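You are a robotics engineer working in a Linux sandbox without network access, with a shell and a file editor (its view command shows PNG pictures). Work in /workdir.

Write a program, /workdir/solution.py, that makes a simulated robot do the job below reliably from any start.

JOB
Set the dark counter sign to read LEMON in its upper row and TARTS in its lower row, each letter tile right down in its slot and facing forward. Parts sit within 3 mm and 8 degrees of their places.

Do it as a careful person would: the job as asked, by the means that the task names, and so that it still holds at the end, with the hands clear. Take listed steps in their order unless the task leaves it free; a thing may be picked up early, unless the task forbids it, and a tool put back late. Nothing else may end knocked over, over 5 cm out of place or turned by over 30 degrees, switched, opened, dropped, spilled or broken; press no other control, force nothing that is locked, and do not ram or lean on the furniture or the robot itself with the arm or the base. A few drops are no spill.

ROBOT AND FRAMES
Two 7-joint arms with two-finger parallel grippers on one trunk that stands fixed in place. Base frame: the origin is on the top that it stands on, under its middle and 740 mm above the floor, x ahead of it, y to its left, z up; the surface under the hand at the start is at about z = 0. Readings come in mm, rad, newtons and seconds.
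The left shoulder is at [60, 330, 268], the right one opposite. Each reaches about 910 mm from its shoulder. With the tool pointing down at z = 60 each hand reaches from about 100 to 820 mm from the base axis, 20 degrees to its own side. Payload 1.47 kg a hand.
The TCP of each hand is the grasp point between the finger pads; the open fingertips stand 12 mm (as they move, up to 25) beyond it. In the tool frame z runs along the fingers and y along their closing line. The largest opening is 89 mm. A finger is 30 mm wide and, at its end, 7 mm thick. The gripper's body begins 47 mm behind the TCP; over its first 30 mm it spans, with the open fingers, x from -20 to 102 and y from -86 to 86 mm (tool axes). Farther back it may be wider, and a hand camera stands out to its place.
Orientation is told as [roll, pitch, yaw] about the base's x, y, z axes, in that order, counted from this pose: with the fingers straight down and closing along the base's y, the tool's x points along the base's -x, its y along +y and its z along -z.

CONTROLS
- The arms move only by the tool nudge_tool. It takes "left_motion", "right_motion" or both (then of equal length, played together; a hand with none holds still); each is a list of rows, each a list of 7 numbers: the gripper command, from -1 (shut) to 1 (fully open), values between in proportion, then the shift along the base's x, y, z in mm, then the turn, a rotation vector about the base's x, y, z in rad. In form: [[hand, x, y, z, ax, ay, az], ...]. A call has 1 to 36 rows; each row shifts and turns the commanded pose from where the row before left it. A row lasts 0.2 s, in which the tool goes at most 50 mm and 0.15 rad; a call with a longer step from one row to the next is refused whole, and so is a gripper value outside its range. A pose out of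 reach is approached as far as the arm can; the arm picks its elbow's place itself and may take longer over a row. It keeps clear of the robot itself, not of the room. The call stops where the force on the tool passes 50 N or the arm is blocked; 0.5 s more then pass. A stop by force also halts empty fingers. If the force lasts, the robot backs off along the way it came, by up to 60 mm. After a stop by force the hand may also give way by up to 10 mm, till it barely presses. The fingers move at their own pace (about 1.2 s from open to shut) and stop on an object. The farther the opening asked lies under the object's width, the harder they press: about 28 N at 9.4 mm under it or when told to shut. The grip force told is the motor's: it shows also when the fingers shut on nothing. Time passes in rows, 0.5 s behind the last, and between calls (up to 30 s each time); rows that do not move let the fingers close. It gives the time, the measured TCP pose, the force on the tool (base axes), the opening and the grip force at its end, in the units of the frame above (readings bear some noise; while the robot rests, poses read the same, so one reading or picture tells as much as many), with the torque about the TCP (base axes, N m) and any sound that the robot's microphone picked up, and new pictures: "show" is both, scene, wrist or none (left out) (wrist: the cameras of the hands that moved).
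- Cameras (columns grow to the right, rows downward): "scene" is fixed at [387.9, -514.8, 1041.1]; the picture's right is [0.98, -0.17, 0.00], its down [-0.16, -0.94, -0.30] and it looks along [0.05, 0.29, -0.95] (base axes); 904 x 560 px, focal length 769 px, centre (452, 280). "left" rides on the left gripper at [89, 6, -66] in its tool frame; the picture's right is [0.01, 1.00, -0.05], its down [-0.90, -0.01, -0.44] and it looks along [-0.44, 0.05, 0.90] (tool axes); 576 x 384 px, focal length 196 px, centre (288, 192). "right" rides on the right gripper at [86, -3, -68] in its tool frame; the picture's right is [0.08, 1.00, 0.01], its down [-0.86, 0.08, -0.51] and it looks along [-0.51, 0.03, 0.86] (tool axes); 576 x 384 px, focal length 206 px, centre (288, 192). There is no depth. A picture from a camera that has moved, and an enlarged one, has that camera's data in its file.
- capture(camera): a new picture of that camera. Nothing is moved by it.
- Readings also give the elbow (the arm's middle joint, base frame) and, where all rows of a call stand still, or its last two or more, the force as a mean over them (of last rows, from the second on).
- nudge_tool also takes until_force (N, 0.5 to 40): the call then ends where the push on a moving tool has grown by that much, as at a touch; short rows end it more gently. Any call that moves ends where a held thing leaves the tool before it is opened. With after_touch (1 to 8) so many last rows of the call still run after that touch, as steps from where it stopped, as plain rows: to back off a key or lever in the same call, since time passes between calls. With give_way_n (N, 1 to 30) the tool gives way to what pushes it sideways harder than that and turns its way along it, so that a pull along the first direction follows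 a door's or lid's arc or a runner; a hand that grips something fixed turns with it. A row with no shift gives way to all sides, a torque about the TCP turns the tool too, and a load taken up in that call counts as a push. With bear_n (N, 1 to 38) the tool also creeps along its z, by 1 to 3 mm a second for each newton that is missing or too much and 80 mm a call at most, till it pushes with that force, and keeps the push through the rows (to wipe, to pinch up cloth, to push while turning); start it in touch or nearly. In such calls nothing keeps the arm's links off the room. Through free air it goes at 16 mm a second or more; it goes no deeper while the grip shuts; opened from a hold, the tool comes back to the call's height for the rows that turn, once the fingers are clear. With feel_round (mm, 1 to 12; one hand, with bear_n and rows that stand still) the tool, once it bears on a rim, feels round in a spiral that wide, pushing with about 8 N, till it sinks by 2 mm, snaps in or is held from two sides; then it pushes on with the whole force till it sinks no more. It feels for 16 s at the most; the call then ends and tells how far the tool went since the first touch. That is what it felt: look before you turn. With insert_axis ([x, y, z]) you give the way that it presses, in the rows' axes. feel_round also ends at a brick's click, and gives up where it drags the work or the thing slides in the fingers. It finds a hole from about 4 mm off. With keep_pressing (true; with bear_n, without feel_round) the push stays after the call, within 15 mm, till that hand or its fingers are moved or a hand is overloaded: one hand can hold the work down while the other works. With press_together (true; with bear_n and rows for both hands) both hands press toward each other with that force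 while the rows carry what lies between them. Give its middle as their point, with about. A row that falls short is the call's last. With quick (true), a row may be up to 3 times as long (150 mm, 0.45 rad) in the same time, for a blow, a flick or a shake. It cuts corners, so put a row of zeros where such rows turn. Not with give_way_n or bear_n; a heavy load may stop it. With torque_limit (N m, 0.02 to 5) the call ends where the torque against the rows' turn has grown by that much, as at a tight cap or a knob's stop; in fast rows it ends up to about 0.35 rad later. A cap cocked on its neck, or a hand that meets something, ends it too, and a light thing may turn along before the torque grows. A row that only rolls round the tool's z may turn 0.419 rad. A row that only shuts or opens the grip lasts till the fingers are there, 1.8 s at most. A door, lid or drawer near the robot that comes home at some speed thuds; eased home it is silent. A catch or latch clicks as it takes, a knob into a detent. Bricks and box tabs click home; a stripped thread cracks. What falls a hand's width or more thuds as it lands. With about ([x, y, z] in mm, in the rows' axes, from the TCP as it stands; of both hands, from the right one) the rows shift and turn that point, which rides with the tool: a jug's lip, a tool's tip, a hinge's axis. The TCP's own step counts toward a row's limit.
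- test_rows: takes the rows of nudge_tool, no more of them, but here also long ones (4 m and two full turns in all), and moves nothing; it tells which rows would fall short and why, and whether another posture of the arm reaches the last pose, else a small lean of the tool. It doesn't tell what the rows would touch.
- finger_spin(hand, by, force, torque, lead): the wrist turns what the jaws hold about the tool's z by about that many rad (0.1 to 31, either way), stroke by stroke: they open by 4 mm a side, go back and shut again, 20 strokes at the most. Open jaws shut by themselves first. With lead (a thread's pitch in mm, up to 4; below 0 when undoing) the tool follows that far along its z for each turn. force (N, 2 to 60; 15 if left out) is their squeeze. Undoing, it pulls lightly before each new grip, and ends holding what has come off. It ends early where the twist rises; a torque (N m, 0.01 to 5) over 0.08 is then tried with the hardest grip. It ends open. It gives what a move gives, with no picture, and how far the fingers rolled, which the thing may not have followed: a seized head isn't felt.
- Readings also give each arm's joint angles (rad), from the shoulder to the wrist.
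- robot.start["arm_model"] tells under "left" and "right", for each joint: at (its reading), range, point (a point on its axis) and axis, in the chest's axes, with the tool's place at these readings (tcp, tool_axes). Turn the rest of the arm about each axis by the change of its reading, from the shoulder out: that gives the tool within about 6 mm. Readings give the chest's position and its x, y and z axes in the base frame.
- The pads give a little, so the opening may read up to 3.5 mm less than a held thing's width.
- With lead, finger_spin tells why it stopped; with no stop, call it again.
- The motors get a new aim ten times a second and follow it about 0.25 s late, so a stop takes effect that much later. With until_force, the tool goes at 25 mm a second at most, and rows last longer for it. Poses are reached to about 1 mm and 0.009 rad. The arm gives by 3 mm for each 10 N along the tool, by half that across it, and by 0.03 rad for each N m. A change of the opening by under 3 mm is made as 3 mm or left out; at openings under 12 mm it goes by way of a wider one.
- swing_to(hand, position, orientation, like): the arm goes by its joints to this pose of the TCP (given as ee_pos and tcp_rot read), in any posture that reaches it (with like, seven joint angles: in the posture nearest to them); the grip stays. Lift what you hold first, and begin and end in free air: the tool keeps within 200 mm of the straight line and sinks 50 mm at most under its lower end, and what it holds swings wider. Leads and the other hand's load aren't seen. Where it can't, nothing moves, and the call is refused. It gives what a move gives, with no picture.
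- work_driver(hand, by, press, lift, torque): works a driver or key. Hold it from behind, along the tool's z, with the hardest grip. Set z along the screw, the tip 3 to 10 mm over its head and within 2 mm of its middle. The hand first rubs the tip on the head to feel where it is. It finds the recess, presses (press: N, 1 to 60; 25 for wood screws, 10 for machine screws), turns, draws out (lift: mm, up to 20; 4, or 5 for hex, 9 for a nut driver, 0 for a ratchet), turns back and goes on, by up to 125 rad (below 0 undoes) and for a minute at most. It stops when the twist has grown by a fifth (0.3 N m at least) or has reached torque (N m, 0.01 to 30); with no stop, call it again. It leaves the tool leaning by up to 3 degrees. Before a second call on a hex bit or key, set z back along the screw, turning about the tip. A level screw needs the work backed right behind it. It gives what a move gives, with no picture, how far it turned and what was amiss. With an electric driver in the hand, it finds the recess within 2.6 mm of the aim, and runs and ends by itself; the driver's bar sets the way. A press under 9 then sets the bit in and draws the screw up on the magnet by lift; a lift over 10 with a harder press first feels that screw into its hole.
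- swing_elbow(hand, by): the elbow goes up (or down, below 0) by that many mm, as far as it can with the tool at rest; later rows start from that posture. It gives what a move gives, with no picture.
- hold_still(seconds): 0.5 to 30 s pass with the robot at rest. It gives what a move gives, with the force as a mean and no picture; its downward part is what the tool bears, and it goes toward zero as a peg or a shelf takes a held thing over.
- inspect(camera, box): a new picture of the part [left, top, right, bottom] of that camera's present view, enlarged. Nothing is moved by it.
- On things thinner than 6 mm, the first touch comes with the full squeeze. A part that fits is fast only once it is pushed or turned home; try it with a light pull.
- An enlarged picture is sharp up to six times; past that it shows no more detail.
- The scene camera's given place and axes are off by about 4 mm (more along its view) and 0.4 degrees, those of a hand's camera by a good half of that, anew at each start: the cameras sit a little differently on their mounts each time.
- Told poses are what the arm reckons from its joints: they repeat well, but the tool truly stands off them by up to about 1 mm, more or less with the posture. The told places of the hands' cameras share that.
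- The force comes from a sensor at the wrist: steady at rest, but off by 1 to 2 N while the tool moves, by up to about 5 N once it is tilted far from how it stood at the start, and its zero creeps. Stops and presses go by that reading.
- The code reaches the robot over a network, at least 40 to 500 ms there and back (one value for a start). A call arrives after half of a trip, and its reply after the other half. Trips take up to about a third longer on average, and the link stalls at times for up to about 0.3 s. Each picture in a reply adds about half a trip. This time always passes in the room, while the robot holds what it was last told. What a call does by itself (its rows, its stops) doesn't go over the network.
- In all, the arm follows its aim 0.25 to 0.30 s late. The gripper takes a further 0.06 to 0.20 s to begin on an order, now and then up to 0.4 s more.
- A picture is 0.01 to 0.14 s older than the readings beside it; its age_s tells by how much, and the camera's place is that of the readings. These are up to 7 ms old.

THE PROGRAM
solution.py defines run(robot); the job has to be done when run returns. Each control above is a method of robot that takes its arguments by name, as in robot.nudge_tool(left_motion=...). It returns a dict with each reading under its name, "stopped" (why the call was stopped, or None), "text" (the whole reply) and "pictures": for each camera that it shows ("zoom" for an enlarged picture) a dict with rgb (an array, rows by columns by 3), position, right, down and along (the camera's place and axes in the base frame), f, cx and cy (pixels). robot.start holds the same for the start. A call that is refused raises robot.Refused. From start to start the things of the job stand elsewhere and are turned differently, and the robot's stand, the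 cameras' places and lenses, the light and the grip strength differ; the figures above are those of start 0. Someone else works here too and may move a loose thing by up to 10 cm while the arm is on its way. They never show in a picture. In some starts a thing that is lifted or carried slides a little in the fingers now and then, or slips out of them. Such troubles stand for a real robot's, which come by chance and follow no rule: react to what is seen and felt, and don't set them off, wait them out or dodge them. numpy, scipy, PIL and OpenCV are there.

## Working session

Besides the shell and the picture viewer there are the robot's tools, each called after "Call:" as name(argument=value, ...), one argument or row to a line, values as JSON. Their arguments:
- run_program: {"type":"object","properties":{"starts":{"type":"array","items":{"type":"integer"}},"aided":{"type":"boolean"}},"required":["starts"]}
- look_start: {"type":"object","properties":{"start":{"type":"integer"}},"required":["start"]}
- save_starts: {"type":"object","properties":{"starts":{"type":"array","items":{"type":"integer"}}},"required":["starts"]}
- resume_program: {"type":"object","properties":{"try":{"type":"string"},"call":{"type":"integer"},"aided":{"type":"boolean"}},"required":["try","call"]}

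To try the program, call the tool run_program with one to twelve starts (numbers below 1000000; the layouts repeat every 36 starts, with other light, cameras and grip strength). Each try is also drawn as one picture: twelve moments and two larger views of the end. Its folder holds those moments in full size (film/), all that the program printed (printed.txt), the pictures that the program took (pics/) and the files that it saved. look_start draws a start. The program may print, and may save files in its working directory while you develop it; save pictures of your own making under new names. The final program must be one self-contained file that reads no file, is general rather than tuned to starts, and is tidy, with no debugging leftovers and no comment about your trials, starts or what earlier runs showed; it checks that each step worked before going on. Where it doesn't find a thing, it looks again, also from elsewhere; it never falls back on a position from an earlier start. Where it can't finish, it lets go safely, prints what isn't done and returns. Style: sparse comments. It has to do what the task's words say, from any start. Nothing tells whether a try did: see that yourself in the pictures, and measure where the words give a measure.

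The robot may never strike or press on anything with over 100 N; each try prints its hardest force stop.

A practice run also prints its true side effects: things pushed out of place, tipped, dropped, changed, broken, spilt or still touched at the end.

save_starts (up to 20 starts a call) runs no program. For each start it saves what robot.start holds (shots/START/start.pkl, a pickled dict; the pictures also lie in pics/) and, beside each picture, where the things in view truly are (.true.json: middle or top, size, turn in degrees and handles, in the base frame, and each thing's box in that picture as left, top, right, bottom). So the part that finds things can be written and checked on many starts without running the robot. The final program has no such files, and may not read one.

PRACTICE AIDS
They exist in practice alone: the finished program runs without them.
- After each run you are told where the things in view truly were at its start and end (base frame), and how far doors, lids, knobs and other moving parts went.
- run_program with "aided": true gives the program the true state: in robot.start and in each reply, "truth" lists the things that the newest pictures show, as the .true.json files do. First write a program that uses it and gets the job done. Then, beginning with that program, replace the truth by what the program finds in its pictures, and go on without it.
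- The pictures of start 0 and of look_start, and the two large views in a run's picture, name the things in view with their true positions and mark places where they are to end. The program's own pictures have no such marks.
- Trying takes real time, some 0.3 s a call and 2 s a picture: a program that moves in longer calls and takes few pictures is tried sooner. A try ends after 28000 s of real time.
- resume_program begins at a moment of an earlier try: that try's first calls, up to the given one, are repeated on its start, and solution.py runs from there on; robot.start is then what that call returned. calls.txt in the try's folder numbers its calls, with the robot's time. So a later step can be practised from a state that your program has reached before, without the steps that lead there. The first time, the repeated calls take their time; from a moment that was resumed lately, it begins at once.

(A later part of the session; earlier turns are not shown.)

```bash
cd /workdir && cat src/e_things.py src/f_rig.py
```

```text
# ---------------------------------------------------------------- the things on the counter

FLIP = frame(axes=turn(np.pi * Z))
# Turn and height of a tile's middle as it stands, lies on a face, lies on a side and stands on its head.
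RESTS = ((np.eye(3), TILE_FOOT), (turn(-np.pi / 2 * X), TILE_HALF[1]), (turn(np.pi / 2 * Y), TILE_HALF[0]),
         (turn(np.pi * Y), TILE_HALF[2]))


def probes(points, counter=0.0, pale=0.0, wood=0.0, dark=0.0):
    """Points of a thing, with what each material seen there says for it."""
    return np.c_[points, np.tile([counter, pale, wood, dark], (len(points), 1)) / len(points)]


def ring(x, y, z):
    return np.vstack([grid(np.linspace(-x, x, 12), (-y, y), [z]), grid((-x, x), np.linspace(-y, y, 10), [z])])


class Tile:
    """Frame: the middle of the pale body, x to the reader's right, y to the back, z up from the tang."""
    edges = tile_edges()

    def __init__(self, pose, scale, seat=None):
        self.pose, self.scale, self.seat = pose, scale, seat
        self.letter, self.back_known = None, False
        self.views, self.looks = [], 0

    def solids(self):
        half, tang = TILE_HALF * self.scale, TANG_HALF * self.scale
        return [box(self.pose, -half, half), box(self.pose @ frame(-Z * (half[2] + tang[2])), -tang, tang)]

    def bounds(self, margin):
        half = TILE_HALF * self.scale + margin
        return corners(box(self.pose, -half - 2 * TANG_HALF[2] * Z, half))

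    def lies_level(self):
        return np.abs(self.pose[2, :3]).max() > 0.9999

    def freedom(self):
        return freedom(self, SLIDING if self.lies_level() else (5, 5, 5, 0.2, 0.2, 0.2))

    def face(self, side, across, up, standoff=0.0):
        """Points on the front (side -1) or the back (side 1), row by row as a reader sees them."""
        spots = grid(up, across)
        points = np.c_[-side * spots[:, 1], np.full(len(spots), side * (TILE_HALF[1] + standoff)), spots[:, 0]]
        return apply(self.pose, self.scale * points)

    def same_place(self, pose):
        turned = min(angle_between(self.pose, pose), angle_between(self.pose @ FLIP, pose))
        return norm(self.pose[:3, 3] - pose[:3, 3]) < 4 and turned < 0.2


class Rack:
    """The sign or a letter block. Frame: the middle of its foot, x to the reader's right, y to the back."""

    def __init__(self, scale, columns):
        self.pose, self.scale, self.columns = frame(), scale, columns
        self.edges = rack_edges(columns)
        self.end = columns * SLOT_PITCH / 2 + RACK_END

    def solids(self):
        (_, high), (_, low) = ROW_PLACES
        return [box(self.pose, *self.scale * np.array([(-self.end, front, 0), (self.end, RACK_HALF_DEPTH, top)]))
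                for front, top in ((-RACK_HALF_DEPTH, low), (RACK_STEP, high))]

    def bounds(self, margin):
        return np.vstack([corners((T, half + margin, 0)) for T, half, _ in self.solids()])

    def seats(self):
        return [Seat(self, row, column) for row in range(2) for column in range(self.columns)]

    def variants(self, rough):
        return [(rough, self.scale), (rough @ FLIP, self.scale)]

    def probes(self):
        across = np.linspace(8 - self.end, self.end - 8, 12)
        tops = np.vstack([grid(across, (-41, -8, 4), [23]), grid(across, (16, 41), [53])])
        colour = dict(dark=1, wood=-0.3) if self.columns == len(WORDS[0]) else dict(wood=1, dark=-0.1)
        return np.vstack([probes(tops, counter=-1, pale=0.3, **colour),
                          probes(ring(self.end + 12, RACK_HALF_DEPTH + 9, 11), counter=0.4)])


class Seat(namedtuple("Seat", "rack row column")):
    @property
    def pose(self):
        """Of a tile that sits right down in this slot and faces forward."""
        y, z = ROW_PLACES[self.row]
        x = (self.column - (self.rack.columns - 1) / 2) * SLOT_PITCH
        return self.rack.pose @ frame(self.rack.scale * np.array([x, y, z + TILE_FOOT - SLOT_DEPTH]))


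class Card:
    """The printed card: a board with two dark bars that leans back over a flat foot."""
    BOARD = frame((0, -74, 0), turn(-np.pi / 6 * X))
    PRINT = ((150, 0, 213), (128, 12, 43), (128, 99, 115))

    def __init__(self):
        self.pose, self.scale, rows = frame(), 1.0, []
        front = -self.BOARD[:3, 1]
        for x, low, high in self.PRINT:
            points = apply(self.BOARD, [(-x, 0, low), (x, 0, low), (x, 0, high), (-x, 0, high)])
            rows += [e for k in range(4) for e in edge(points[k - 1], points[k], front, front, piece=15)]
        foot = np.array([(-150, -74, 1), (-150, 74, 1), (150, 74, 1), (150, -74, 1)])
        self.edges = np.array(rows + [e for a, b in zip(foot, foot[1:]) for e in edge(a, b, Z, Z, piece=15)])

    def solids(self):
        board = self.pose @ frame(self.scale * self.BOARD[:3, 3], self.BOARD[:3, :3])
        parts = ((board, (-150, 0, 0), (150, 4, 216)), (self.pose, (-150, -74, -5), (150, 74, 1)),
                 (board, (-105, 0, 0), (105, 125, 205)))
        return [box(T, *self.scale * np.array([low, high])) for T, low, high in parts]

    def variants(self, rough):
        return [(rough @ frame(x * X), scale) for x, scale in grid((-16, 0, 16), (0.94, 1.0, 1.06))]

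    def probes(self):
        across = np.linspace(-112, 112, 9)
        bars, paper = (apply(self.BOARD, grid(across, [0], heights)) for heights in ((20, 36, 107), (55, 90, 130, 180)))
        return np.vstack([probes(bars, counter=-0.3, wood=0.5, dark=0.5), probes(paper, counter=-0.5, pale=0.5),
                          probes(grid(np.linspace(-130, 130, 9), (-60, 0, 60), [1]), counter=-1),
                          probes(ring(170, 90, 11), counter=0.4)])


# The tiles' typeface: 32 rows of 24 one-millimetre bits. The last four keep look-alikes from passing.
GLYPHS = {
    "L": "01e00003f00003f00003f00003f00003f00003f00003f00003f00003f00003f00003f00003f00003f00003f00003f000"
         "03f00003f00003f00003f00003f00003f00003f00003f00003f00003f00003ffc003ffc003ffc003ffc003ffc0007800",
    "E": "01ff8003ffc003ffc003ffc003ffc003ffc003f00003f00003f00003f00003f00003f00003f80003ffc003ffc003ffc0"
         "03ffc003ffc003f00003f00003f00003f00003f00003f00003f00003f80003ffc003ffc003ffe003ffc003ffc0007ac0",
    "M": "600000ff83ffff83ffffc3ffffc3ffffc3ffffc3ffffc3ffffc7ffffc7ffffc7ffffe7fffbe7fffbe7bff9e7bff9e79f"
         "f9ef9ff9efbff9ffbff9ff3ff8ff3ff8ff3ff8ff3ff8ff3ff8ff3ff8ff3ff8fe3ff87e3ff87e3ff87e3ff87e3f000002",
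    "O": "00000000ff0001ff8003ffc007ffe007ffe007e7e007e7e007e7e00fe7e00fe7e00fe7e00fe7e00fe7e00fe7e00fe7e0"
         "0fe7e00fe7e00fe7e00fe7e007e7e007e7e007c7e007e7e007e7e007e7e007ffe007ffe003ffc001ff8000ff00000000",
    "N": "0300000fe3f00fe3f00fe3f00fe3f00ff3f00ff3f00ff3f00ff3f00ff3f00ffbf00ffff00ffff00ffff00ffff00ffff0"
         "0fffe00ffff00fffe00fffe00fdfe00fcfe00fcff00fcff00fcfe00fcfe00fc7f00fc7e00fc7e00fc7f00fc7e0038180",
    "T": "00000007ffe007ffe007ffe007ffe007ffe000ff00007e00007e00007e00007e00007e00007e00007e00007e00007e00"
         "007e00007e00007e00007e00007e00007e00007e00007e00007e00007e00007e00007e00007e00007e00007e00000c00",
    "A": "00850001ff8001ff8003ffc003ffc003ffc003ffc003ffc003ffc003efc003e7c003e7c003e7c003e7e007e7e007e7e0"
         "07e7e007e7e007e7e007e7e007e7e007e7e007ffe007ffe00ffff00ffff00fe7f00fc3f00fc3f00fc3f00fc3f0038000",
    "R": "07fc0007ff800fffc00fffe00fffe00fffe00fe7e00fe7f00fe3f00fe3f00fe7f00fe7e00fffe00fffe00fffc00fff80"
         "0fffc00fefe00fe7e00fe7e00fe7e00fe7e00fe7e00fe7e00fe7e00fe7e00fe7e00fe7e00fe7e00fe7e007e7e003c040",
    "S": "00000000ff0001ff8003ffc007ffc007ffe007e7e007c7e007e7e007e00007f00007f80003fc0003fe0001ff0000ff80"
         "007fc0003fc0001fe0000fe007c7e007e7e007e7e007e7e007e7e007e7e007ffe007ffe003ffc001ff8000ff00000000",
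    "C": "00000000ff0001ff8003ffc007ffe007ffe007e7e007e7e007c7e007c7e007c7e007e7e007e3e007e00007e00007e000"
         "07e00007e00007e3e007e7e007e7e007e7e007e7e007e7e007e7e007e7e007ffe007ffe003ffc001ffc000ff00000000",
    "H": "07c1a00fc7f00fc7f00fc7f00fc7f00fc7f00fc7f00fc7f00fc7f00fc7f00fc7f00fe7f00ffff00ffff00ffff00ffff0"
         "0ffff00fe7f00fc7f00fc7f00fc7f00fc7f00fc7f00fc7f00fc7f00fc7f00fc7f00fc7f00fc7f00fc7f00fc3f0000000",
    "P": "00fc0007ff8007ffc007ffc007ffe00fffe007efe00fe7e00fe7e00fe7f007e7e007e7e007e7e007efe007ffe007ffe0"
         "07ffc007ff8007ff0007e00007e00007e00007e00007e00007e00007e00007e00007e00007e00007e00007c00007c000",
    "U": "00000007c3e00fc3e00fc3e007c3e007c3e007c3e007c3e007c3e007c3e007c3e007c3e007c3e007c3e007c3e007c3e0"
         "07c3e007c3e007c3e007c3e007c3e007c3e007c3e007c3e007e7e007e7e007ffe007ffe003ffc001ff8000ff00001800",
}


def face_ink(view, tile, side):
    """How dark each square millimetre of the tile's face is against the rest of it."""
    points = tile.face(side, np.arange(-13.75, 14, 0.5), np.arange(17.75, -18, -0.5))
    light = np.exp(sample(view.colours[..., 2], view.project(points))).reshape(36, 2, 28, 2).mean((1, 3))
    return 1 - light / np.percentile(light, 85, axis=1, keepdims=True)


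def read_face(view, tile, side):
    """The letter on this face, "" if it is blank, or None if that is unclear."""
    ink = face_ink(view, tile, side)
    if np.mean(ink[4:-4, 6:-6] > 0.25) < 0.02:
        return ""
    return letter_of(ink)


def letter_of(ink):
    ink = np.pad(cv2.GaussianBlur(ink.astype(np.float32), (0, 0), 0.5), 2)
    misfits = []
    for letter, bits in GLYPHS.items():
        glyph = np.unpackbits(np.frombuffer(bytes.fromhex(bits), np.uint8)).reshape(32, 24).astype(np.float32)
        likeness = max(cv2.matchTemplate(ink, ndimage.gaussian_filter(glyph, blur, mode="constant"),
                                         cv2.TM_CCOEFF_NORMED).max() for blur in (0.7, 1.2))
        misfits.append((1 - likeness, letter))
    (best, letter), (second, _) = sorted(misfits)[:2]
    DEBUG.append((best, second))
    return letter if best < 0.15 and second > 1.6 * best else None


# ---------------------------------------------------------------- moving the arms

TRAVEL_FLOOR, CEILING = 120.0, 850.0
SWING_LEAN = -0.8  # with the upper arm farther back, a swing may end in another posture
JOINT_SWEEP = np.array([600.0, 650, 500, 550, 300, 280, 120])
NO_BALLS = np.zeros((0, 4))


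def other(hand):
    return HANDS[1 - HANDS.index(hand)]


def joint_distance(a, b):
    return norm((a - b) * JOINT_SWEEP)


def joint_line(a, b):
    return np.linspace(a, b, 2 + int(joint_distance(a, b) / 18))


def along_path(path):
    return np.vstack([joint_line(a, b) for a, b in zip(path, path[1:])])


def ball_gaps(a, a_radii, b, b_radii):
    """Least gap between two batches of balls."""
    squares = np.sum(a * a, -1)[..., None] + np.sum(b * b, -1)[..., None, :] - 2 * a @ np.swapaxes(b, -1, -2)
    return (np.sqrt(np.maximum(squares, 0)) - a_radii[:, None] - b_radii).min((-1, -2))


class Rig:
    """The robot with its readings, its cameras and collision-free motion."""

    def __init__(self, robot, scene):
        self.robot, self.scene, self.now = robot, scene, robot.start
        self.random = np.random.default_rng(0)
        self.arms = {h: Arm(robot.start["arm_model"][h], robot.start["chest position"]) for h in HANDS}
        self.aim = {h: self.tool(h) for h in HANDS}
        self.grip = {h: FULL_OPEN for h in HANDS}
        self.load = {h: NO_BALLS for h in HANDS}
        self.cameras = {name: Camera(name, p, self.aim.get(name)) for name, p in robot.start["pictures"].items()}
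        self.palm = {h: palm_balls(self.cameras[h].mount[:3, 3]) for h in HANDS}
        self.body = scene.body = trunk_solids() + self.arms["left"].base + self.arms["right"].base

    def joints(self, hand):
        return np.array(self.now[f"{hand}_joint angles"], float)

    def tool(self, hand):
        axes = Rotation.from_euler("xyz", self.now[f"{hand}_tcp_rot"]).as_matrix() @ TOOL_DOWN
        return frame(self.now[f"{hand}_ee_pos"], axes)

    def width(self, hand):
        return float(np.clip(self.now[f"{hand}_width"], 0, FULL_OPEN))

    def rough_balls(self, hand, q=None):
        on_tool = np.vstack([self.palm[hand], rough_finger_balls(self.width(hand)), self.load[hand]])
        return self.arms[hand].balls(self.joints(hand) if q is None else q, on_tool)

    def view(self, name, picture):
        solids, balls = self.body, []
        for hand in HANDS:
            solids = solids + hand_solids(self.tool(hand), self.width(hand))
            centres, radii = self.arms[hand].balls(self.joints(hand), NO_BALLS if hand == name else self.palm[hand])
            balls.append(np.c_[centres[0], radii])
        return View(self.cameras[name], picture, solids, np.vstack(balls), self.scene)

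    def photo(self, name):
        return self.view(name, self.robot.capture(camera=name)["pictures"][name])

    def close_up(self, hand, points):
        """An enlarged picture of the part of the hand camera's view that holds the points."""
        camera = self.cameras[hand]
        local = apply(inverse(self.tool(hand) @ camera.mount @ camera.correction()), points)
        pixels = np.clip(camera.centre + camera.f * local[:, :2] / np.maximum(local[:, 2:], 1), 0, camera.size)
        half = camera.size / 2 * np.clip(np.max((np.ptp(pixels, axis=0) + 4) / camera.size), 1 / 6, 1)
        middle = np.clip((pixels.min(0) + pixels.max(0)) / 2, half, camera.size - half)
        part = [int(round(v)) for v in (*(middle - half), *(middle + half))]
        return self.view(hand, self.robot.inspect(camera=hand, box=part)["pictures"]["zoom"])

    def _robot_room(self, hand, centres, radii, margin):
        """Room left to the wall, the trunk, both arms' bases and the arm's own upper links."""
        link = np.r_[LINK_BALLS[:, 0], np.full(len(radii) - len(LINK_BALLS), 7)]
        wall = self.scene.counter.from_wall(centres) - radii - np.where(link <= 2, 8, 22)
        moving, outer, inner = link >= 3, link >= 5, link <= 2
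        body = distance_to(self.body, centres[:, moving]) - radii[moving]
        shoulder = norm(centres[:, moving] - self.arms[other(hand)].shoulder) - 60 - radii[moving]
        own = ball_gaps(centres[:, outer], radii[outer], centres[:, inner], radii[inner])
        hand_balls, forearm = link == 7, (link == 3) | (link == 4)
        folded = ball_gaps(centres[:, hand_balls], radii[hand_balls], centres[:, forearm], radii[forearm])
        return np.minimum(wall[:, 2:].min(1), np.min([body.min(1), shoulder.min(1), own, folded], 0) - margin)

    def travel_room(self, hand, q):
        """Room to spare, in mm, for passing through these postures above all the low things."""
        centres, radii = self.rough_balls(hand, q)
        floor = np.minimum(centres[..., 2] - TRAVEL_FLOOR, CEILING - centres[..., 2]) - radii
        things = distance_to(self.scene.tall_solids(), centres[:, 8:]) - radii[8:] - 18
        lean = 200 * (np.atleast_2d(q)[:, 1] - SWING_LEAN)
        return np.min([floor.min(1), things.min(1), lean, self._robot_room(hand, centres, radii, 16)], 0)

    def work_room(self, hand, q, solids):
        """Room to spare for the links and the palm during slow work near the things."""
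        centres, radii = self.arms[hand].balls(q, self.palm[hand])
        gaps = np.minimum(distance_to(solids, centres[:, 8:]), centres[:, 8:, 2] - self.scene.level) - radii[8:]
        return np.minimum(gaps.min(1) - 5, self._robot_room(hand, centres, radii, 6))

    def arm_gap(self, hand, q, other_q=None):
        return ball_gaps(*self.rough_balls(hand, q), *self.rough_balls(other(hand), other_q)) - 35

    def plan_path(self, hand, goal, room):
        start = self.joints(hand)
        ends = np.array([start, goal])
        lacks = np.minimum(room(ends), 0) - 2

        def free(a, b):
            q = joint_line(a, b)
            eased = np.min([lack * ramp(joint_distance(q, end), 200, 60) for end, lack in zip(ends, lacks)], 0)
            return np.all(room(q) >= eased)

        if free(start, goal):
            return [start, goal]
        arm = self.arms[hand]
        trees = [[[start]], [[goal]]]
        for attempt in range(700):
            grown = attempt % 2
            if attempt < 6:
                raised = shifted(arm.pose(ends[grown]), Z * 60 * (1 + attempt // 2))
                wish = arm.follow(raised, ends[grown])[0][0]
            else:
                spread = min(0.25 + attempt / 200, 1.2)
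                wish = start + self.random.random(7) * (goal - start) + self.random.normal(0, spread, 7)
            wish = np.clip(wish, arm.limits[:, 0] + 0.1, arm.limits[:, 1] - 0.1)
            branch = min(trees[grown], key=lambda b: joint_distance(b[-1], wish))
            node = branch[-1] + (wish - branch[-1]) * min(1, 350 / max(joint_distance(branch[-1], wish), 1))
            if not free(branch[-1], node):
                continue
            trees[grown].append(branch + [node])
            for facing in sorted(trees[1 - grown], key=lambda b: joint_distance(b[-1], node))[:2]:
                if free(node, facing[-1]):
                    path = trees[grown][-1] + facing[::-1]
                    return self._shortened(path[::-1] if grown else path, free)
        return None

    @staticmethod
    def _shortened(path, free):
        short, at = [path[0]], 0
        while at < len(path) - 1:
            at = next(k for k in range(len(path) - 1, at, -1) if k == at + 1 or free(path[at], path[k]))
            short.append(path[at])
        return short

    def _swing(self, hand, a, b):
        """Goes from a to b by the joints, in parts that stay near the straight line."""
        arm = self.arms[hand]
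        track = arm.pose(np.linspace(a, b, 9))[:, :3, 3]
        if norm(track - np.linspace(track[0], track[-1], 9)).max() > 130 or track[:, 2].min() < track[[0, -1], 2].min() - 25:
            self._swing(hand, a, (a + b) / 2)
            self._swing(hand, (a + b) / 2, b)
            return
        T = arm.pose(b)
        angles = Rotation.from_matrix(T[:3, :3] @ TOOL_DOWN).as_euler("xyz")
        try:
            self.now = self.robot.swing_to(hand=hand, position=T[:3, 3].tolist(), orientation=angles.tolist(),
                                           like=b.tolist())
        except self.robot.Refused as refusal:
            raise Trouble(f"a swing was refused: {refusal}") from None
        self.aim[hand] = self.tool(hand) if self.now["stopped"] else T
        if self.now["stopped"]:
            raise Trouble(f"a swing was {self.now['stopped']}")
        if norm(self.rough_balls(hand)[0] - self.rough_balls(hand, b)[0]).max() > 60:
            raise Trouble("the arm took another posture")

    def _run_path(self, hand, path):
        for a, b in zip(path, path[1:]):
            if joint_distance(a, b) > 3:
                self._swing(hand, a, b)

    def go(self, hand, goal, then=(), alone=False):
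        """Travels to a posture; the other arm first makes way for that and for the postures to follow."""
        then = np.vstack([goal, *then])
        idle = other(hand)
        path = self.plan_path(hand, goal, lambda q: self.travel_room(hand, q))
        if path is None:
            raise Trouble("no free way for the arm")
        if self.arm_gap(hand, np.vstack([along_path(path)[1:], then])).min() < 0:
            if alone:
                raise Trouble("the other arm is too near")
            if not self.make_way(idle, np.vstack([along_path(path)[1::2], then])):
                if self.arm_gap(hand, then).min() < 0 and not self.make_way(idle, then):
                    raise Trouble("the other arm cannot make way")
                path = self._path_past_arm(hand, goal)
                if path is None:
                    raise Trouble("no free way past the other arm")
        self._run_path(hand, path)

    def _path_past_arm(self, hand, goal):
        return self.plan_path(hand, goal, lambda q: np.minimum(self.travel_room(hand, q), self.arm_gap(hand, q)))

    def make_way(self, hand, needed):
        """Parks this arm clear of the other arm's needed postures."""
        arm, now = self.arms[hand], self.joints(hand)
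        shapes = ((-0.45, 2.1), (-0.1, 1.75), (-0.75, 2.15), (-0.2, 1.2))
        rests = np.array([(heading, pitch, 0, elbow, 0, np.pi - pitch - elbow, 0)
                          for heading in np.arange(-2.8, 2.81, 0.2) for pitch, elbow in shapes])
        rests[:, 6] = np.clip(now[6], -2.5, 2.5)
        rests = rests[self.travel_room(hand, rests) > 0]
        centres, radii = self.rough_balls(other(hand), needed)
        gaps = np.array([ball_gaps(*self.rough_balls(hand, q), centres, radii).min() for q in rests])
        outward = arm.pose(rests)[:, 1, 3] * np.sign(arm.shoulder[1])
        cost = 0.3 * joint_distance(rests, now) - 2 * np.minimum(gaps, 200) - 0.5 * outward
        for k in [k for k in np.argsort(cost) if gaps[k] > 35][:4]:
            path = self._path_past_arm(hand, rests[k])
            if path is not None:
                self._run_path(hand, path)
                return True
        return False

    def rows(self, hand, poses, step):
        rows, at = [], self.aim[hand]
        for T in poses:
            shift, spin = T[:3, 3] - at[:3, 3], turn_of(T[:3, :3] @ at[:3, :3].T)
            count = 1 + int(max(norm(shift) / step, norm(spin) / min(0.12, step / 60)))
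            rows += [[float(v) for v in (2 * self.grip[hand] / FULL_OPEN - 1, *shift / count, *spin / count)]] * count
            at = T
        return rows

    def in_reach(self, hand, poses):
        reply = self.robot.test_rows(**{f"{hand}_motion": self.rows(hand, poses, 25)[:36]})
        return "fall short" not in reply["text"]

    def line(self, hand, *poses, step=16.0, **options):
        """Moves straight through the poses; gives the reason if it was stopped."""
        rows = self.rows(hand, poses, step)
        for first in range(0, len(rows), 36):
            self.now = self.robot.nudge_tool(**{f"{hand}_motion": rows[first:first + 36]}, **options)
            if self.now["stopped"]:
                self.aim[hand] = self.tool(hand)
                return self.now["stopped"]
        self.aim[hand] = poses[-1]
        if norm(self.tool(hand)[:3, 3] - poses[-1][:3, 3]) > 6:
            self.aim[hand] = self.tool(hand)
            return "the arm fell short"
        return None

    def set_grip(self, hand, width):
        self.grip[hand] = float(np.clip(width, 0, FULL_OPEN))
        self.line(hand, self.aim[hand])

    def travel_cost(self, hand, q):
        travel = np.abs(q - self.joints(hand))
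        upright = np.abs(q[:, 1]) < 0.07
        return travel.max(1) + 0.3 * travel.sum(1) + 3.0 * (self.arm_gap(hand, q) < 0) + 2.0 * upright

    def stations(self, hand, tools):
        """Free postures for the tool poses: (pose index, joints, cost of getting there)."""
        index, q = self.arms[hand].postures(tools, (0.0, self.random.uniform(-0.7, 0.7)))
        if len(q):
            free = (self.travel_room(hand, q) > 3) & (self.arms[hand].slack(q) > 0.12)
            index, q = index[free], q[free]
        if not len(q):
            return index, q, np.zeros(0)
        return index, q, self.travel_cost(hand, q)

    def tools_at(self, hand, eyes, lean):
        """Tool poses that put the camera at the eyes, pointing down within lean and turned at random."""
        count = len(eyes)
        tilt = np.c_[self.random.uniform(-lean, lean, (count, 2)), np.zeros(count)]
        axes = turn(tilt) @ turn(np.outer(self.random.uniform(-np.pi, np.pi, count), Z)) @ TOOL_DOWN
        return frame(eyes - axes @ self.cameras[hand].mount[:3, 3], axes)

    def in_sight(self, hand, tools, points):
        """For each tool pose and point, whether it is in the picture and not behind the fingers."""
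        camera = self.cameras[hand]
        local = apply(inverse(tools @ camera.mount), points)
        pixels = camera.f * local[..., :2] / np.maximum(local[..., 2:], 1)
        fingers = hand_solids(frame(), self.width(hand))
        return (np.all(np.abs(pixels) < camera.size / 2 - 8, -1)
                & ~hidden(camera.mount[:3, 3], apply(inverse(tools), points), fingers, 5))

    def seek_view(self, hands, eyes, points, gain):
        """Takes a camera to an eye with a high gain(eyes, which points they see); gives that hand and that gain."""
        scene = self.scene
        eyes = eyes[(scene.counter.from_wall(eyes) > 50) & (distance_to(self.body + scene.tall_solids(), eyes) > 70)]
        clear = ~hidden(eyes[:, None], points, self.body + scene.solids())
        promise = gain(eyes, clear)
        for attempt in range(4):
            options = []
            for hand in hands:
                chance = promise ** (4 - attempt) * ramp(norm(eyes - self.arms[hand].shoulder), 900, 700)
                if chance.sum() > 0:
                    pick = self.random.choice(len(eyes), 600, p=chance / chance.sum())
                    tools = self.tools_at(hand, eyes[pick], 0.35 + 0.15 * attempt)
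                    gains = gain(eyes[pick], clear[pick] & self.in_sight(hand, tools, points))
                    top = np.argsort(-gains)[:250]
                    index, q, cost = self.stations(hand, tools[top])
                    options += [(g / (1 + 0.1 * c), g, hand, p) for g, c, p in zip(gains[top][index], cost, q) if g > 0]
            for _, gained, hand, q in sorted(options, key=lambda o: -o[0])[:2]:
                try:
                    self.go(hand, q)
                    return hand, gained
                except Trouble as trouble:
                    print(f"Trying another viewpoint: {trouble}")
        return None, 0.0

    def eyes_over(self, points, spread, low, high, count=1200):
        eyes = points[self.random.integers(len(points), size=count)] + self.random.uniform(-spread, spread, (count, 3))
        return np.c_[eyes[:, :2], self.random.uniform(low, high, count)]

    def trace(self, hand, q, tools):
        """Joints (n, steps, 7) of straight moves through the tool poses (n, steps), and whether they can be made."""
        arm, passed, possible = self.arms[hand], [], True
        for k in range(tools.shape[1]):
            before, (q, reached) = q, arm.follow(tools[:, k], q, rounds=12)
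            possible = possible & reached & (arm.slack(q) > 0.05) & (np.abs(q - before).max(-1) < 0.6)
            passed.append(q)
        return np.stack(passed, 1), possible

    def rise(self, hand, height):
        """Brings all of the hand above the height: straight up if the arm can, else by a swing."""
        centres, radii = self.rough_balls(hand)
        lack = height - np.min(centres[0, len(LINK_BALLS):, 2] - radii[len(LINK_BALLS):])
        if lack <= 0:
            return
        tools = shifted(self.aim[hand], np.outer(np.linspace(0, lack, 6), Z))
        q, possible = self.trace(hand, self.joints(hand), tools[None])
        room = self.travel_room(hand, q[0])
        if possible[0] and room.min() > min(room[0], 0) - 5 and not self.line(hand, tools[-1], step=30):
            return
        eyes = self.eyes_over(tools[:, :3, 3], 250, height + 130, height + 160, 200)
        _, q, cost = self.stations(hand, self.tools_at(hand, eyes, 0.2))
        if len(q):
            self.go(hand, q[cost.argmin()])
```

```bash
cd /workdir && cat src/g_scene.py src/h_look.py
```

```text
# ---------------------------------------------------------------- finding the things

CELL = 4.0
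TALL = 205.0


def evidence(views, points, solids=()):
    """Shares of the materials on the sight lines through the points; one good sight of the counter counts fully."""
    total = sum(sample(v.materials, v.project(points)) * v.worth(points, solids)[:, None] for v in views)
    seen = total[:, SEEN] + 0.003
    return np.c_[ramp(total[:, COUNTER] / np.minimum(seen, 1.5), 0.1, 0.6), total[:, PALE:SEEN] / seen[:, None]]


def best_views(views, points, solids, count):
    worth = [v.worth(points, solids).mean() for v in views]
    return [views[k] for k in np.argsort(worth)[::-1][:count] if worth[k] > 0.1 * max(worth)]


def skin(centre, half, spacing):
    """Points spread over a box's faces, and the area (along the normal) that each stands for."""
    counts = np.maximum(np.rint(2 * half / spacing), 1)
    points, areas = [], []
    for k in range(3):
        part = grid(*[(-1, 1) if i == k else (2 * np.arange(n) + 1) / n - 1 for i, n in enumerate(counts)])
        points.append(centre + part * half)
        areas.append(np.tile(np.eye(3)[k] * 4 * half.prod() / half[k] / len(part), (len(part), 1)))
    return np.vstack(points), np.vstack(areas)


class Silhouettes:
    """Rates poses of a tile near a point by how they cover what is pale there and is not yet explained."""
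    PARTS = (skin(np.zeros(3), TILE_HALF, 7.0), skin((TANG_HALF[2] - TILE_FOOT) * Z, TANG_HALF, 7.0))
    OFFSETS = np.linspace(-66, 66, 67)

    def __init__(self, views, point, scene):
        self.point, self.scene, self.patches = point, scene, []
        for view in views:
            sight = frame(view.eye, Rotation.align_vectors([point - view.eye], [Z])[0].as_matrix())
            reach = norm(point - view.eye)
            gains = scene.tile_gains(view, apply(sight, grid(self.OFFSETS, self.OFFSETS, [reach])[:, [1, 0, 2]]))
            self.patches.append((sight, reach, gains.reshape(2, len(self.OFFSETS), -1)))

    def rate(self, poses):
        gained, covered = 0, 0
        for sight, reach, gains in self.patches:
            local = inverse(sight) @ poses
            for (points, areas), gain in zip(self.PARTS, gains):
                spots = apply(local, points * self.scene.scale)
                pixels = (reach * spots[..., :2] / spots[..., 2:] - self.OFFSETS[0]) / np.diff(self.OFFSETS)[0]
                shown = np.abs(local[:, 2, :3] @ areas.T)
                said = sample(gain, pixels)
                gained, covered = gained + np.sum(shown * said, 1), covered + np.sum(shown * (0.2 + 0.8 * (said != 0)), 1)
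        return gained, gained / covered

    def climb(self, poses, free, random):
        for size in np.geomspace(1, 0.08, 8):
            best = poses[np.argsort(-self.rate(poses)[0])[:10]]
            steps = random.normal(size=(12, len(best), 6)) * free * size * (5, 5, 5, 0.3, 0.3, 0.3)
            turns = turn(steps[..., 3:].reshape(-1, 3)).reshape(12, -1, 3, 3)
            poses = np.vstack([best, *frame(best[:, :3, 3] + steps[..., :3], turns @ best[:, :3, :3])])
        gained, share = self.rate(poses)
        return gained.max(), share[gained.argmax()], poses[gained.argmax()]

    def guesses(self, random):
        """The best pose for each way of resting, and the best pose of any kind: (gain, share, pose), best first."""
        found = []
        yaws = turn(np.outer(np.linspace(0, 2 * np.pi, 240), Z))
        for axes, height in RESTS:
            places = self.point + random.normal(0, 6, (len(yaws), 3))
            places[:, 2] = self.scene.level + height * self.scene.scale
            found.append(self.climb(frame(places, yaws @ axes), np.array([1, 1, 0, 0, 0, 1]), random))
        if max(found, key=lambda f: f[0])[1] < 0.7:
            turns = Rotation.from_quat(random.normal(size=(900, 4))).as_matrix()
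            gain, share, pose = self.climb(frame(self.point + random.normal(0, 4, (900, 3)), turns), 1, random)
            found.append((0.85 * gain, share, pose))
        return sorted(found, key=lambda f: -f[0])


class Scene:
    def __init__(self):
        self.level, self.scale, self.measured = -5.0, 0.97, False
        self.counter = self.sign = self.card = None
        self.blocks, self.tiles, self.clutter, self.views, self.body = [], [], [], [], []
        self.random = np.random.default_rng(0)

    def racks(self):
        return [rack for rack in (self.sign, *self.blocks) if rack]

    def solids(self, *but):
        return [s for thing in (self.card, *self.racks(), *self.tiles) if thing and thing not in but
                for s in thing.solids()]

    def tall_solids(self):
        return (self.card.solids() if self.card else []) + self.clutter + self.counter.neighbours()

    def obstacles(self, *but):
        return self.solids(self.card, *but) + self.tall_solids()

    def bare(self, eye, points):
        """Whether nothing but the counter should be seen at these points of its plane."""
        if self.counter is None:
            return np.ones(len(points), bool)
        return (self.counter.inset(points) > 15) & ~hidden(eye, points, self.solids(), 8)

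    def tile_in(self, seat):
        return next((tile for tile in self.tiles if tile.seat == seat), None)

    def refit(self, thing, views, unknowns, reaches):
        """Fits the thing to the views; gives the share of its edges that were found, and how many were in sight."""
        others = self.solids(thing)
        outlines = fit(lambda: [Outline(view, thing, others) for view in views], unknowns, reaches)
        count = sum(len(o.points) for o in outlines)
        return sum(o.match() * len(o.points) for o in outlines) / max(count, 1), count

    def cells(self):
        """A grid over the counter, and where in it the counter was not seen."""
        xs, ys = (np.arange(low, high, CELL) for low, high in zip(self.counter.low, self.counter.high))
        cells = apply(self.counter.pose, grid(xs, ys, [self.level]))
        taken = evidence(self.views, cells + 10 * Z)[:, COUNTER] < 0.6
        return cells.reshape(len(xs), len(ys), 3), taken.reshape(len(xs), len(ys))

    def find_stands(self):
        """Finds the card, the sign and the blocks."""
        self.sign, self.card, self.blocks, self.tiles = None, None, [], []
        cells, taken = self.cells()
        near, layers = ndimage.binary_dilation(taken, iterations=6), {}

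        def layer(height):
            if height not in layers:
                layers[height] = np.tile(np.float32([1, 0, 0, 0]), taken.shape + (1,))
                layers[height][near] = evidence(self.views, cells[near] + height * Z)
            return layers[height]

        def find(thing):
            vacant = (distance_to(self.solids() + self.body, cells + 0.5 * Z) > 0) & (self.counter.inset(cells) > 20)
            spots = np.argwhere((ndimage.distance_transform_edt(taken & vacant) > 22 / CELL)[::2, ::2]) * 2
            yaws = turn(np.outer(np.radians(np.arange(0, 360, 4)), Z))
            scores = np.zeros((len(yaws), len(spots)))
            for probe in thing.probes():
                shifts = np.rint((yaws @ probe[:3])[:, :2] * thing.scale / CELL).astype(int)
                at = np.clip(spots + shifts[:, None], 0, np.array(taken.shape) - 1)
                said = layer(round(probe[2] * thing.scale)) @ probe[3:]
                scores += np.where(vacant, said, np.minimum(said, 0))[at[..., 0], at[..., 1]]
            if not scores.size or scores.max() < 0.85:
                return None
            yaw, spot = np.unravel_index(scores.argmax(), scores.shape)
            thing.score = scores.max()
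            return self._settle(thing, frame(cells[tuple(spots[spot])], self.counter.pose[:3, :3] @ yaws[yaw]))

        self.card = find(Card())
        self.sign = find(Rack(self.scale, len(WORDS[0])))
        while len(self.blocks) < 4 and (block := find(Rack(self.scale, 4))):
            self.blocks.append(block)

    def views_of(self, thing):
        """The best wide pictures of each half of the thing."""
        points = thing.edges[::3, :3]
        halves = (apply(thing.pose, points[side * points[:, 0] > 0]) for side in (-1, 1))
        return list(dict.fromkeys(v for half in halves for v in best_views(self.views, half, self.solids(thing), 4)))

    def _settle(self, thing, rough):
        thing.pose, results = rough, []
        views = self.views_of(thing)
        for thing.pose, thing.scale in thing.variants(rough):
            unknowns = [freedom(thing, SLIDING)]
            if isinstance(thing, Card) or not self.measured:
                unknowns.append(resizing([thing], 0.05))
            match, _ = self.refit(thing, views, unknowns, (14, 10, 7, 5, 3, 2))
            results.append((match, thing.pose, thing.scale))
        match, thing.pose, thing.scale = max(results, key=lambda r: r[0])
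        thing.matches = [r[0] for r in results]
        return thing if match > 0.3 else None

    def tile_gains(self, view, points):
        """What the view says for a further tile's body, and for its tang, on the sight lines through the points."""
        beyond = view.eye + (points - view.eye) * (view.eye[2] - self.level) / np.maximum(view.eye[2] - points[:, 2:], 1)
        counter, pale, wood, dark, seen = sample(view.materials, view.project(points)).T
        new = ~hidden(view.eye, beyond, self.solids(*self.racks()), 1.5) & (self.counter.inset(beyond) > 10)
        on_wood = hidden(view.eye, beyond, self.solids(self.card, *self.tiles), 1.5)
        body = (pale + 0.3 * (seen - counter - pale - wood - dark)) * new - counter - 0.8 * (wood + dark)
        tang = (wood + dark + 0.3 * pale) * new * ~on_wood - counter - 0.5 * pale
        return np.float32([body, tang]) * ~hidden(view.eye, points + 25 * unit(view.eye - points), self.solids())

    def find_tiles(self):
        self.tiles = []
        crest = self.scale * grid(np.linspace(-12, 12, 5), [0], (17, 20))
        for seat in (seat for rack in self.racks() for seat in rack.seats()):
            free, pale, wood, dark = evidence(self.views, apply(seat.pose, crest), self.solids(*self.tiles)).mean(0)
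            if pale > 2 * (wood + dark) and free < 0.7:
                self.tiles.append(Tile(seat.pose, self.scale, seat))
        cells, taken = self.cells()
        near = ndimage.binary_dilation(taken, iterations=4) & (self.counter.inset(cells) > 15)
        points = cells[near][:, None] + np.arange(5, 115, 6)[:, None] * Z
        free, pale, wood, dark = evidence(self.views, points.reshape(-1, 3)).T
        filled = np.zeros(taken.shape + points.shape[1:2], np.float32)
        filled[near] = ((1 - free) * ramp(pale - 2 * (wood + dark), 0.3, 0.6)).reshape(len(points), -1)
        filled[near] *= distance_to(self.solids() + self.body, points) > 5
        likely = filled[near] > 0.2
        worth = np.array([view.worth(points[likely], self.solids()) for view in self.views])
        gains = np.array([self.tile_gains(view, points[likely])[0] for view in self.views])
        likely[likely] = np.sum(worth * gains, 0) > 0.3 * worth.sum(0) + 0.02
        filled[near] *= likely
        for _ in range(25):
            bulk = ndimage.gaussian_filter(filled, (2, 2, 1.3), mode="constant")[near]
            if bulk.max() < 0.08:
                break
            point = points[np.unravel_index(bulk.argmax(), bulk.shape)]
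            tile = self.tile_at(point)
            if tile:
                self.tiles.append(tile)
            filled[near] *= (norm(points - point) > 22) & (distance_to(tile.solids() if tile else [], points) > 6)

    def tile_at(self, point, close_ups=()):
        """The loose tile that the pictures show near the point, if any."""
        views = best_views(self.views, point[None] + 15 * Z, self.solids(), 6 - len(close_ups)) + list(close_ups)
        if len(views) < 2:
            return None
        guesses = Silhouettes(views, point, self).guesses(self.random)
        rated = []
        for gain, share, pose in guesses:
            tile = Tile(pose, self.scale)
            if share > 0.2 and gain > 0.6 * guesses[0][0]:
                match, _ = self.refit(tile, close_ups or views, [tile.freedom()], (4, 3, 2, 1.2))
                if match + share > 0.95 and distance_to(self.solids(), tile.bounds(-4)).min() > 0:
                    rated.append((match + 0.5 * gain / guesses[0][0], tile))
        DEBUG.append((point, [(round(g), round(s, 2)) for g, s, _ in guesses], np.round([r[0] for r in rated], 2)))
        return max(rated, key=lambda r: r[0])[1] if rated else None

    def find_clutter(self):
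        """Whatever is large and unknown, or was not seen, counts as tall."""
        cells = self.cells()[0][::2, ::2]
        points, known = cells.reshape(-1, 3) + 0.5 * Z, self.solids() + self.body
        total = sum(sample(v.materials, v.project(points)) * v.worth(points, known)[:, None] for v in self.views)
        strange = np.where(total[:, SEEN] > 0.005, total[:, COUNTER] < np.minimum(0.5 * total[:, SEEN], 1.0),
                           distance_to(known, points) > 70)
        strange = (strange & (self.counter.inset(points) > 25)).reshape(cells.shape[:2])
        depth = 2 * CELL * ndimage.distance_transform_edt(strange)
        self.clutter = []
        while depth.max() > 28:
            radius, middle = depth.max() + 30, cells[np.unravel_index(depth.argmax(), depth.shape)]
            self.clutter.append(box(frame(middle), (-radius, -radius, 0), (radius, radius, TALL), radius))
            depth[norm(cells - middle) + depth < radius] = 0


DEBUG = []


# ---------------------------------------------------------------- looking

NARROW = 22.0
SIGHT_WAYS = unit(np.array([(0, 0, 1), (0.7, 0, 1), (-0.7, 0, 1), (0, 0.7, 1), (0, -0.7, 1.0)]))


class Scout:
    """Moves the hands' cameras about and keeps the scene up to date."""

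    def __init__(self, rig, scene):
        self.rig, self.scene = rig, scene
        self.room_views = [rig.view(name, picture) for name, picture in rig.robot.start["pictures"].items()]
        scene.counter = Counter(self.room_views)

    def learn_room(self, views):
        self.room_views += views
        for camera in self.rig.cameras.values():
            camera.learn_grey(self.room_views, self.scene.counter)
        self.scene.counter = Counter(self.room_views)

    def forget(self):
        """Lifts both hands above anything that may stand on the counter, and takes all of it as unknown."""
        scene = self.scene
        for hand in HANDS:
            self.rig.rise(hand, TALL + 24)
        scene.tiles, scene.blocks, scene.sign, scene.card = [], [], None, None
        scene.clutter = [box(frame(), (-2000, -2000, -500), (2000, 2000, TALL))]

    def look_round(self):
        """Turns each hand on the spot, to be sure of the wall before the arms travel."""
        rig, views = self.rig, []
        self.forget()
        for hand in HANDS:
            try:
                rig.set_grip(hand, NARROW)
                way = -np.copysign(1.45, rig.joints(hand)[6])
                for _ in range(2):
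                    rig.go(hand, rig.joints(hand) + way * np.eye(7)[6], alone=True)
                    views.append(rig.photo(hand))
            except Trouble as trouble:
                print(f"The {hand} hand cannot look round: {trouble}")
        self.learn_room(views)

    def sweep(self, views):
        """Adds wide pictures until each spot within reach was seen from several sides."""
        rig, scene = self.rig, self.scene
        spots = grid(np.arange(-300, 1000, 45), np.arange(-1100, 1100, 45), [20])
        spots = spots[(scene.counter.inset(spots) > 40) & (norm(spots) < 900) & (distance_to(rig.body, spots) > 15)]

        def quality(eyes, seen):
            rays = eyes[:, None] - spots
            return ramp(unit(rays) @ SIGHT_WAYS.T, 0.75, 0.95) * (seen * np.minimum(1, 450 / norm(rays)) ** 2)[..., None]

        def gain(eyes, seen):
            return np.mean(np.exp(-have.sum(1)) - np.exp(-np.maximum(have, quality(eyes, seen)).sum(2)), 1)

        for _ in range(14):
            have = quality(np.array([v.eye for v in views]), np.array([v.worth(spots) > 0 for v in views])).max(0)
            hand, gained = rig.seek_view(HANDS, rig.eyes_over(spots, 60, 320, 400, 500), spots, gain)
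            if hand is None:
                break
            views.append(rig.photo(hand))
            if gained < 0.018:
                break
        return views

    def survey(self):
        """Maps the counter afresh; tiles that have not moved keep their letters."""
        rig, scene, known = self.rig, self.scene, self.scene.tiles
        self.forget()
        if scene.measured:
            scene.views = self.sweep([rig.photo(hand) for hand in HANDS])
        else:
            scene.views = self.sweep([v for v in self.room_views if v.camera.name in HANDS])
            self.learn_room([v for v in scene.views if v not in self.room_views])
        scene.find_stands()
        if scene.sign and not scene.measured:
            self.calibrate()
            scene.find_stands()
        if scene.sign is None:
            raise Trouble("the sign is not to be seen")
        scene.find_tiles()
        scene.find_clutter()
        for tile, old in itertools.product(scene.tiles, known):
            if old.same_place(tile.pose):
                tile.pose, tile.letter, tile.back_known = old.pose, old.letter, old.back_known

    def view_sign(self, hands, way):
        """A close-up of the sign from about that direction, or None."""
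        rig, sign = self.rig, self.scene.sign
        points = sign.bounds(1)[1::2]

        def gain(eyes, seen):
            rays = eyes - sign.pose[:3, 3]
            return np.exp(5 * (unit(rays) @ unit(way) - 1)) * np.minimum(1, 380 / norm(rays)) * seen.mean(1) ** 3

        hand, _ = rig.seek_view(hands, rig.eyes_over(points, 300, 300, 400), points, gain)
        return rig.close_up(hand, sign.bounds(15)) if hand else None

    def calibrate(self):
        """Measures the hand cameras' mounts, the counter's height and the set's size on the sign and the fingers."""
        rig, scene, sign = self.rig, self.scene, self.scene.sign
        views, fingers = [], []
        for hand, first in zip(HANDS, (0.5, -0.5)):
            for heading, width in zip(first + np.array([0, 2.1, 4.2]), (80, 50, NARROW)):
                views.append(self.view_sign([hand], np.array([np.cos(heading), np.sin(heading), 1.9])))
                rig.set_grip(hand, width)
                tips = apply(rig.tool(hand), grid((-5, 25), (-width / 2 - 22, width / 2 + 22), (-15, 30)))
                fingers.append(Fingers(rig.close_up(hand, tips), rig.width(hand)))
        views = [view for view in views if view]
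        for pair in fingers[2::3]:
            pair.align_camera()
        unknowns = [freedom(sign, (10, 10, 5, 0, 0, 0.2)), resizing([sign], 0.04),
                    *(mounting(rig.cameras[hand]) for hand in HANDS), *map(wobble, views)]

        def finger_outlines():
            return [Outline(pair.view, pair, behind_robot=False) for pair in fingers]

        fit(finger_outlines, unknowns, (2, 1.5, 1))
        outlines = fit(lambda: [Outline(v, sign, scene.solids(sign)) for v in views] + finger_outlines(), unknowns,
                       (6, 5, 4, 3, 2, 1.2, 0.8, 0.8))
        matches = [o.match() for o in outlines if o.thing is sign]
        print("calibrated", np.round([o.match() for o in outlines], 2), sign.pose[:3, 3].round(1), round(sign.scale * 242, 1))
        if len(matches) < 3 or np.percentile(matches, 25) < 0.6:
            for hand in HANDS:
                rig.cameras[hand].error = np.zeros(6)
            self.room_views = [v for v in self.room_views if v.camera.name not in HANDS] + list(map(rig.photo, HANDS))
            raise Trouble("the pictures of the sign do not agree")
        scene.level, scene.scale, scene.measured = sign.pose[2, 3], sign.scale, True

    def legibility(self, faces, eyes, seen):
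        """For each eye and face (tile, side), how well it could be read; seen holds the faces' corners."""
        rays = eyes[:, None] - np.array([tile.pose[:3, 3] for tile, _ in faces])
        slant = np.sum(unit(rays) * [side * tile.pose[:3, 1] for tile, side in faces], -1)
        return ramp(slant, 0.17, 0.45) * ramp(norm(rays), 650, 400) * seen.reshape(len(eyes), len(faces), -1).all(2)

    def read_tiles(self, enough):
        """Reads faces until enough() holds or no unread face can be seen."""
        rig, scene = self.rig, self.scene
        for _ in range(25):
            faces = [(tile, side) for tile in scene.tiles if not tile.letter and tile.looks < 5
                     for side in ((-1,) if tile.back_known else (-1, 1)) if side * tile.pose[2, 1] > -0.5]
            if enough() or not faces:
                return
            points = np.vstack([tile.face(side, (-11, 11), (-15, 15), 1.0) for tile, side in faces])
            hand, _ = rig.seek_view(HANDS, rig.eyes_over(points, 260, 230, 380), points,
                                    lambda eyes, seen: np.sum(self.legibility(faces, eyes, seen) ** 2, 1))
            if hand is None:
                return
            eye = (rig.tool(hand) @ rig.cameras[hand].mount)[:3, 3]
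            seen = rig.in_sight(hand, rig.tool(hand), points) & ~hidden(eye, points, rig.body + scene.solids())
            legible = self.legibility(faces, eye[None], seen)[0]
            for (tile, side), worth in zip(faces, legible):
                if worth > 0.6 * legible.max():
                    self.read_tile(tile, rig.close_up(hand, tile.bounds(14)))

    def read_tile(self, tile, view):
        scene = self.scene
        tile.looks += 1
        tile.views = tile.views[-2:] + [view]
        match, count = self.fit_tile(tile)
        if match < 0.8 and count > 25 and not (tile.seat and match > 0.5):
            scene.tiles.remove(tile)
            rival = scene.tile_at(tile.pose[:3, 3], tile.views)
            better = self.fit_tile(rival)[0] if rival else 0
            print("rival", tile.pose[:3, 3].round(), round(match, 2), round(better, 2), count)
            if better > match + 0.05:
                tile.pose, tile.seat, tile.back_known, match = rival.pose, None, False, better
            if match > 0.45 or len(tile.views) < 2:
                scene.tiles.append(tile)
        side = int(np.sign((view.eye - tile.pose[:3, 3]) @ tile.pose[:3, 1]))
        face = tile.face(side, (-10, 0, 10), (-13, 0, 13), 1.0)
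        if match < 0.5 or np.any(view.worth(face, scene.solids(tile)) == 0):
            return
        letter = read_face(view, tile, side)
        if letter is not None:
            if (side > 0) == bool(letter):
                tile.pose = tile.pose @ FLIP
            tile.letter, tile.back_known = letter or None, True

    def fit_tile(self, tile):
        unknowns = [tile.freedom()] + [wobble(view) for view in tile.views[:-1]]
        return self.scene.refit(tile, tile.views, unknowns, (4, 3, 2, 1.2, 0.8))
```

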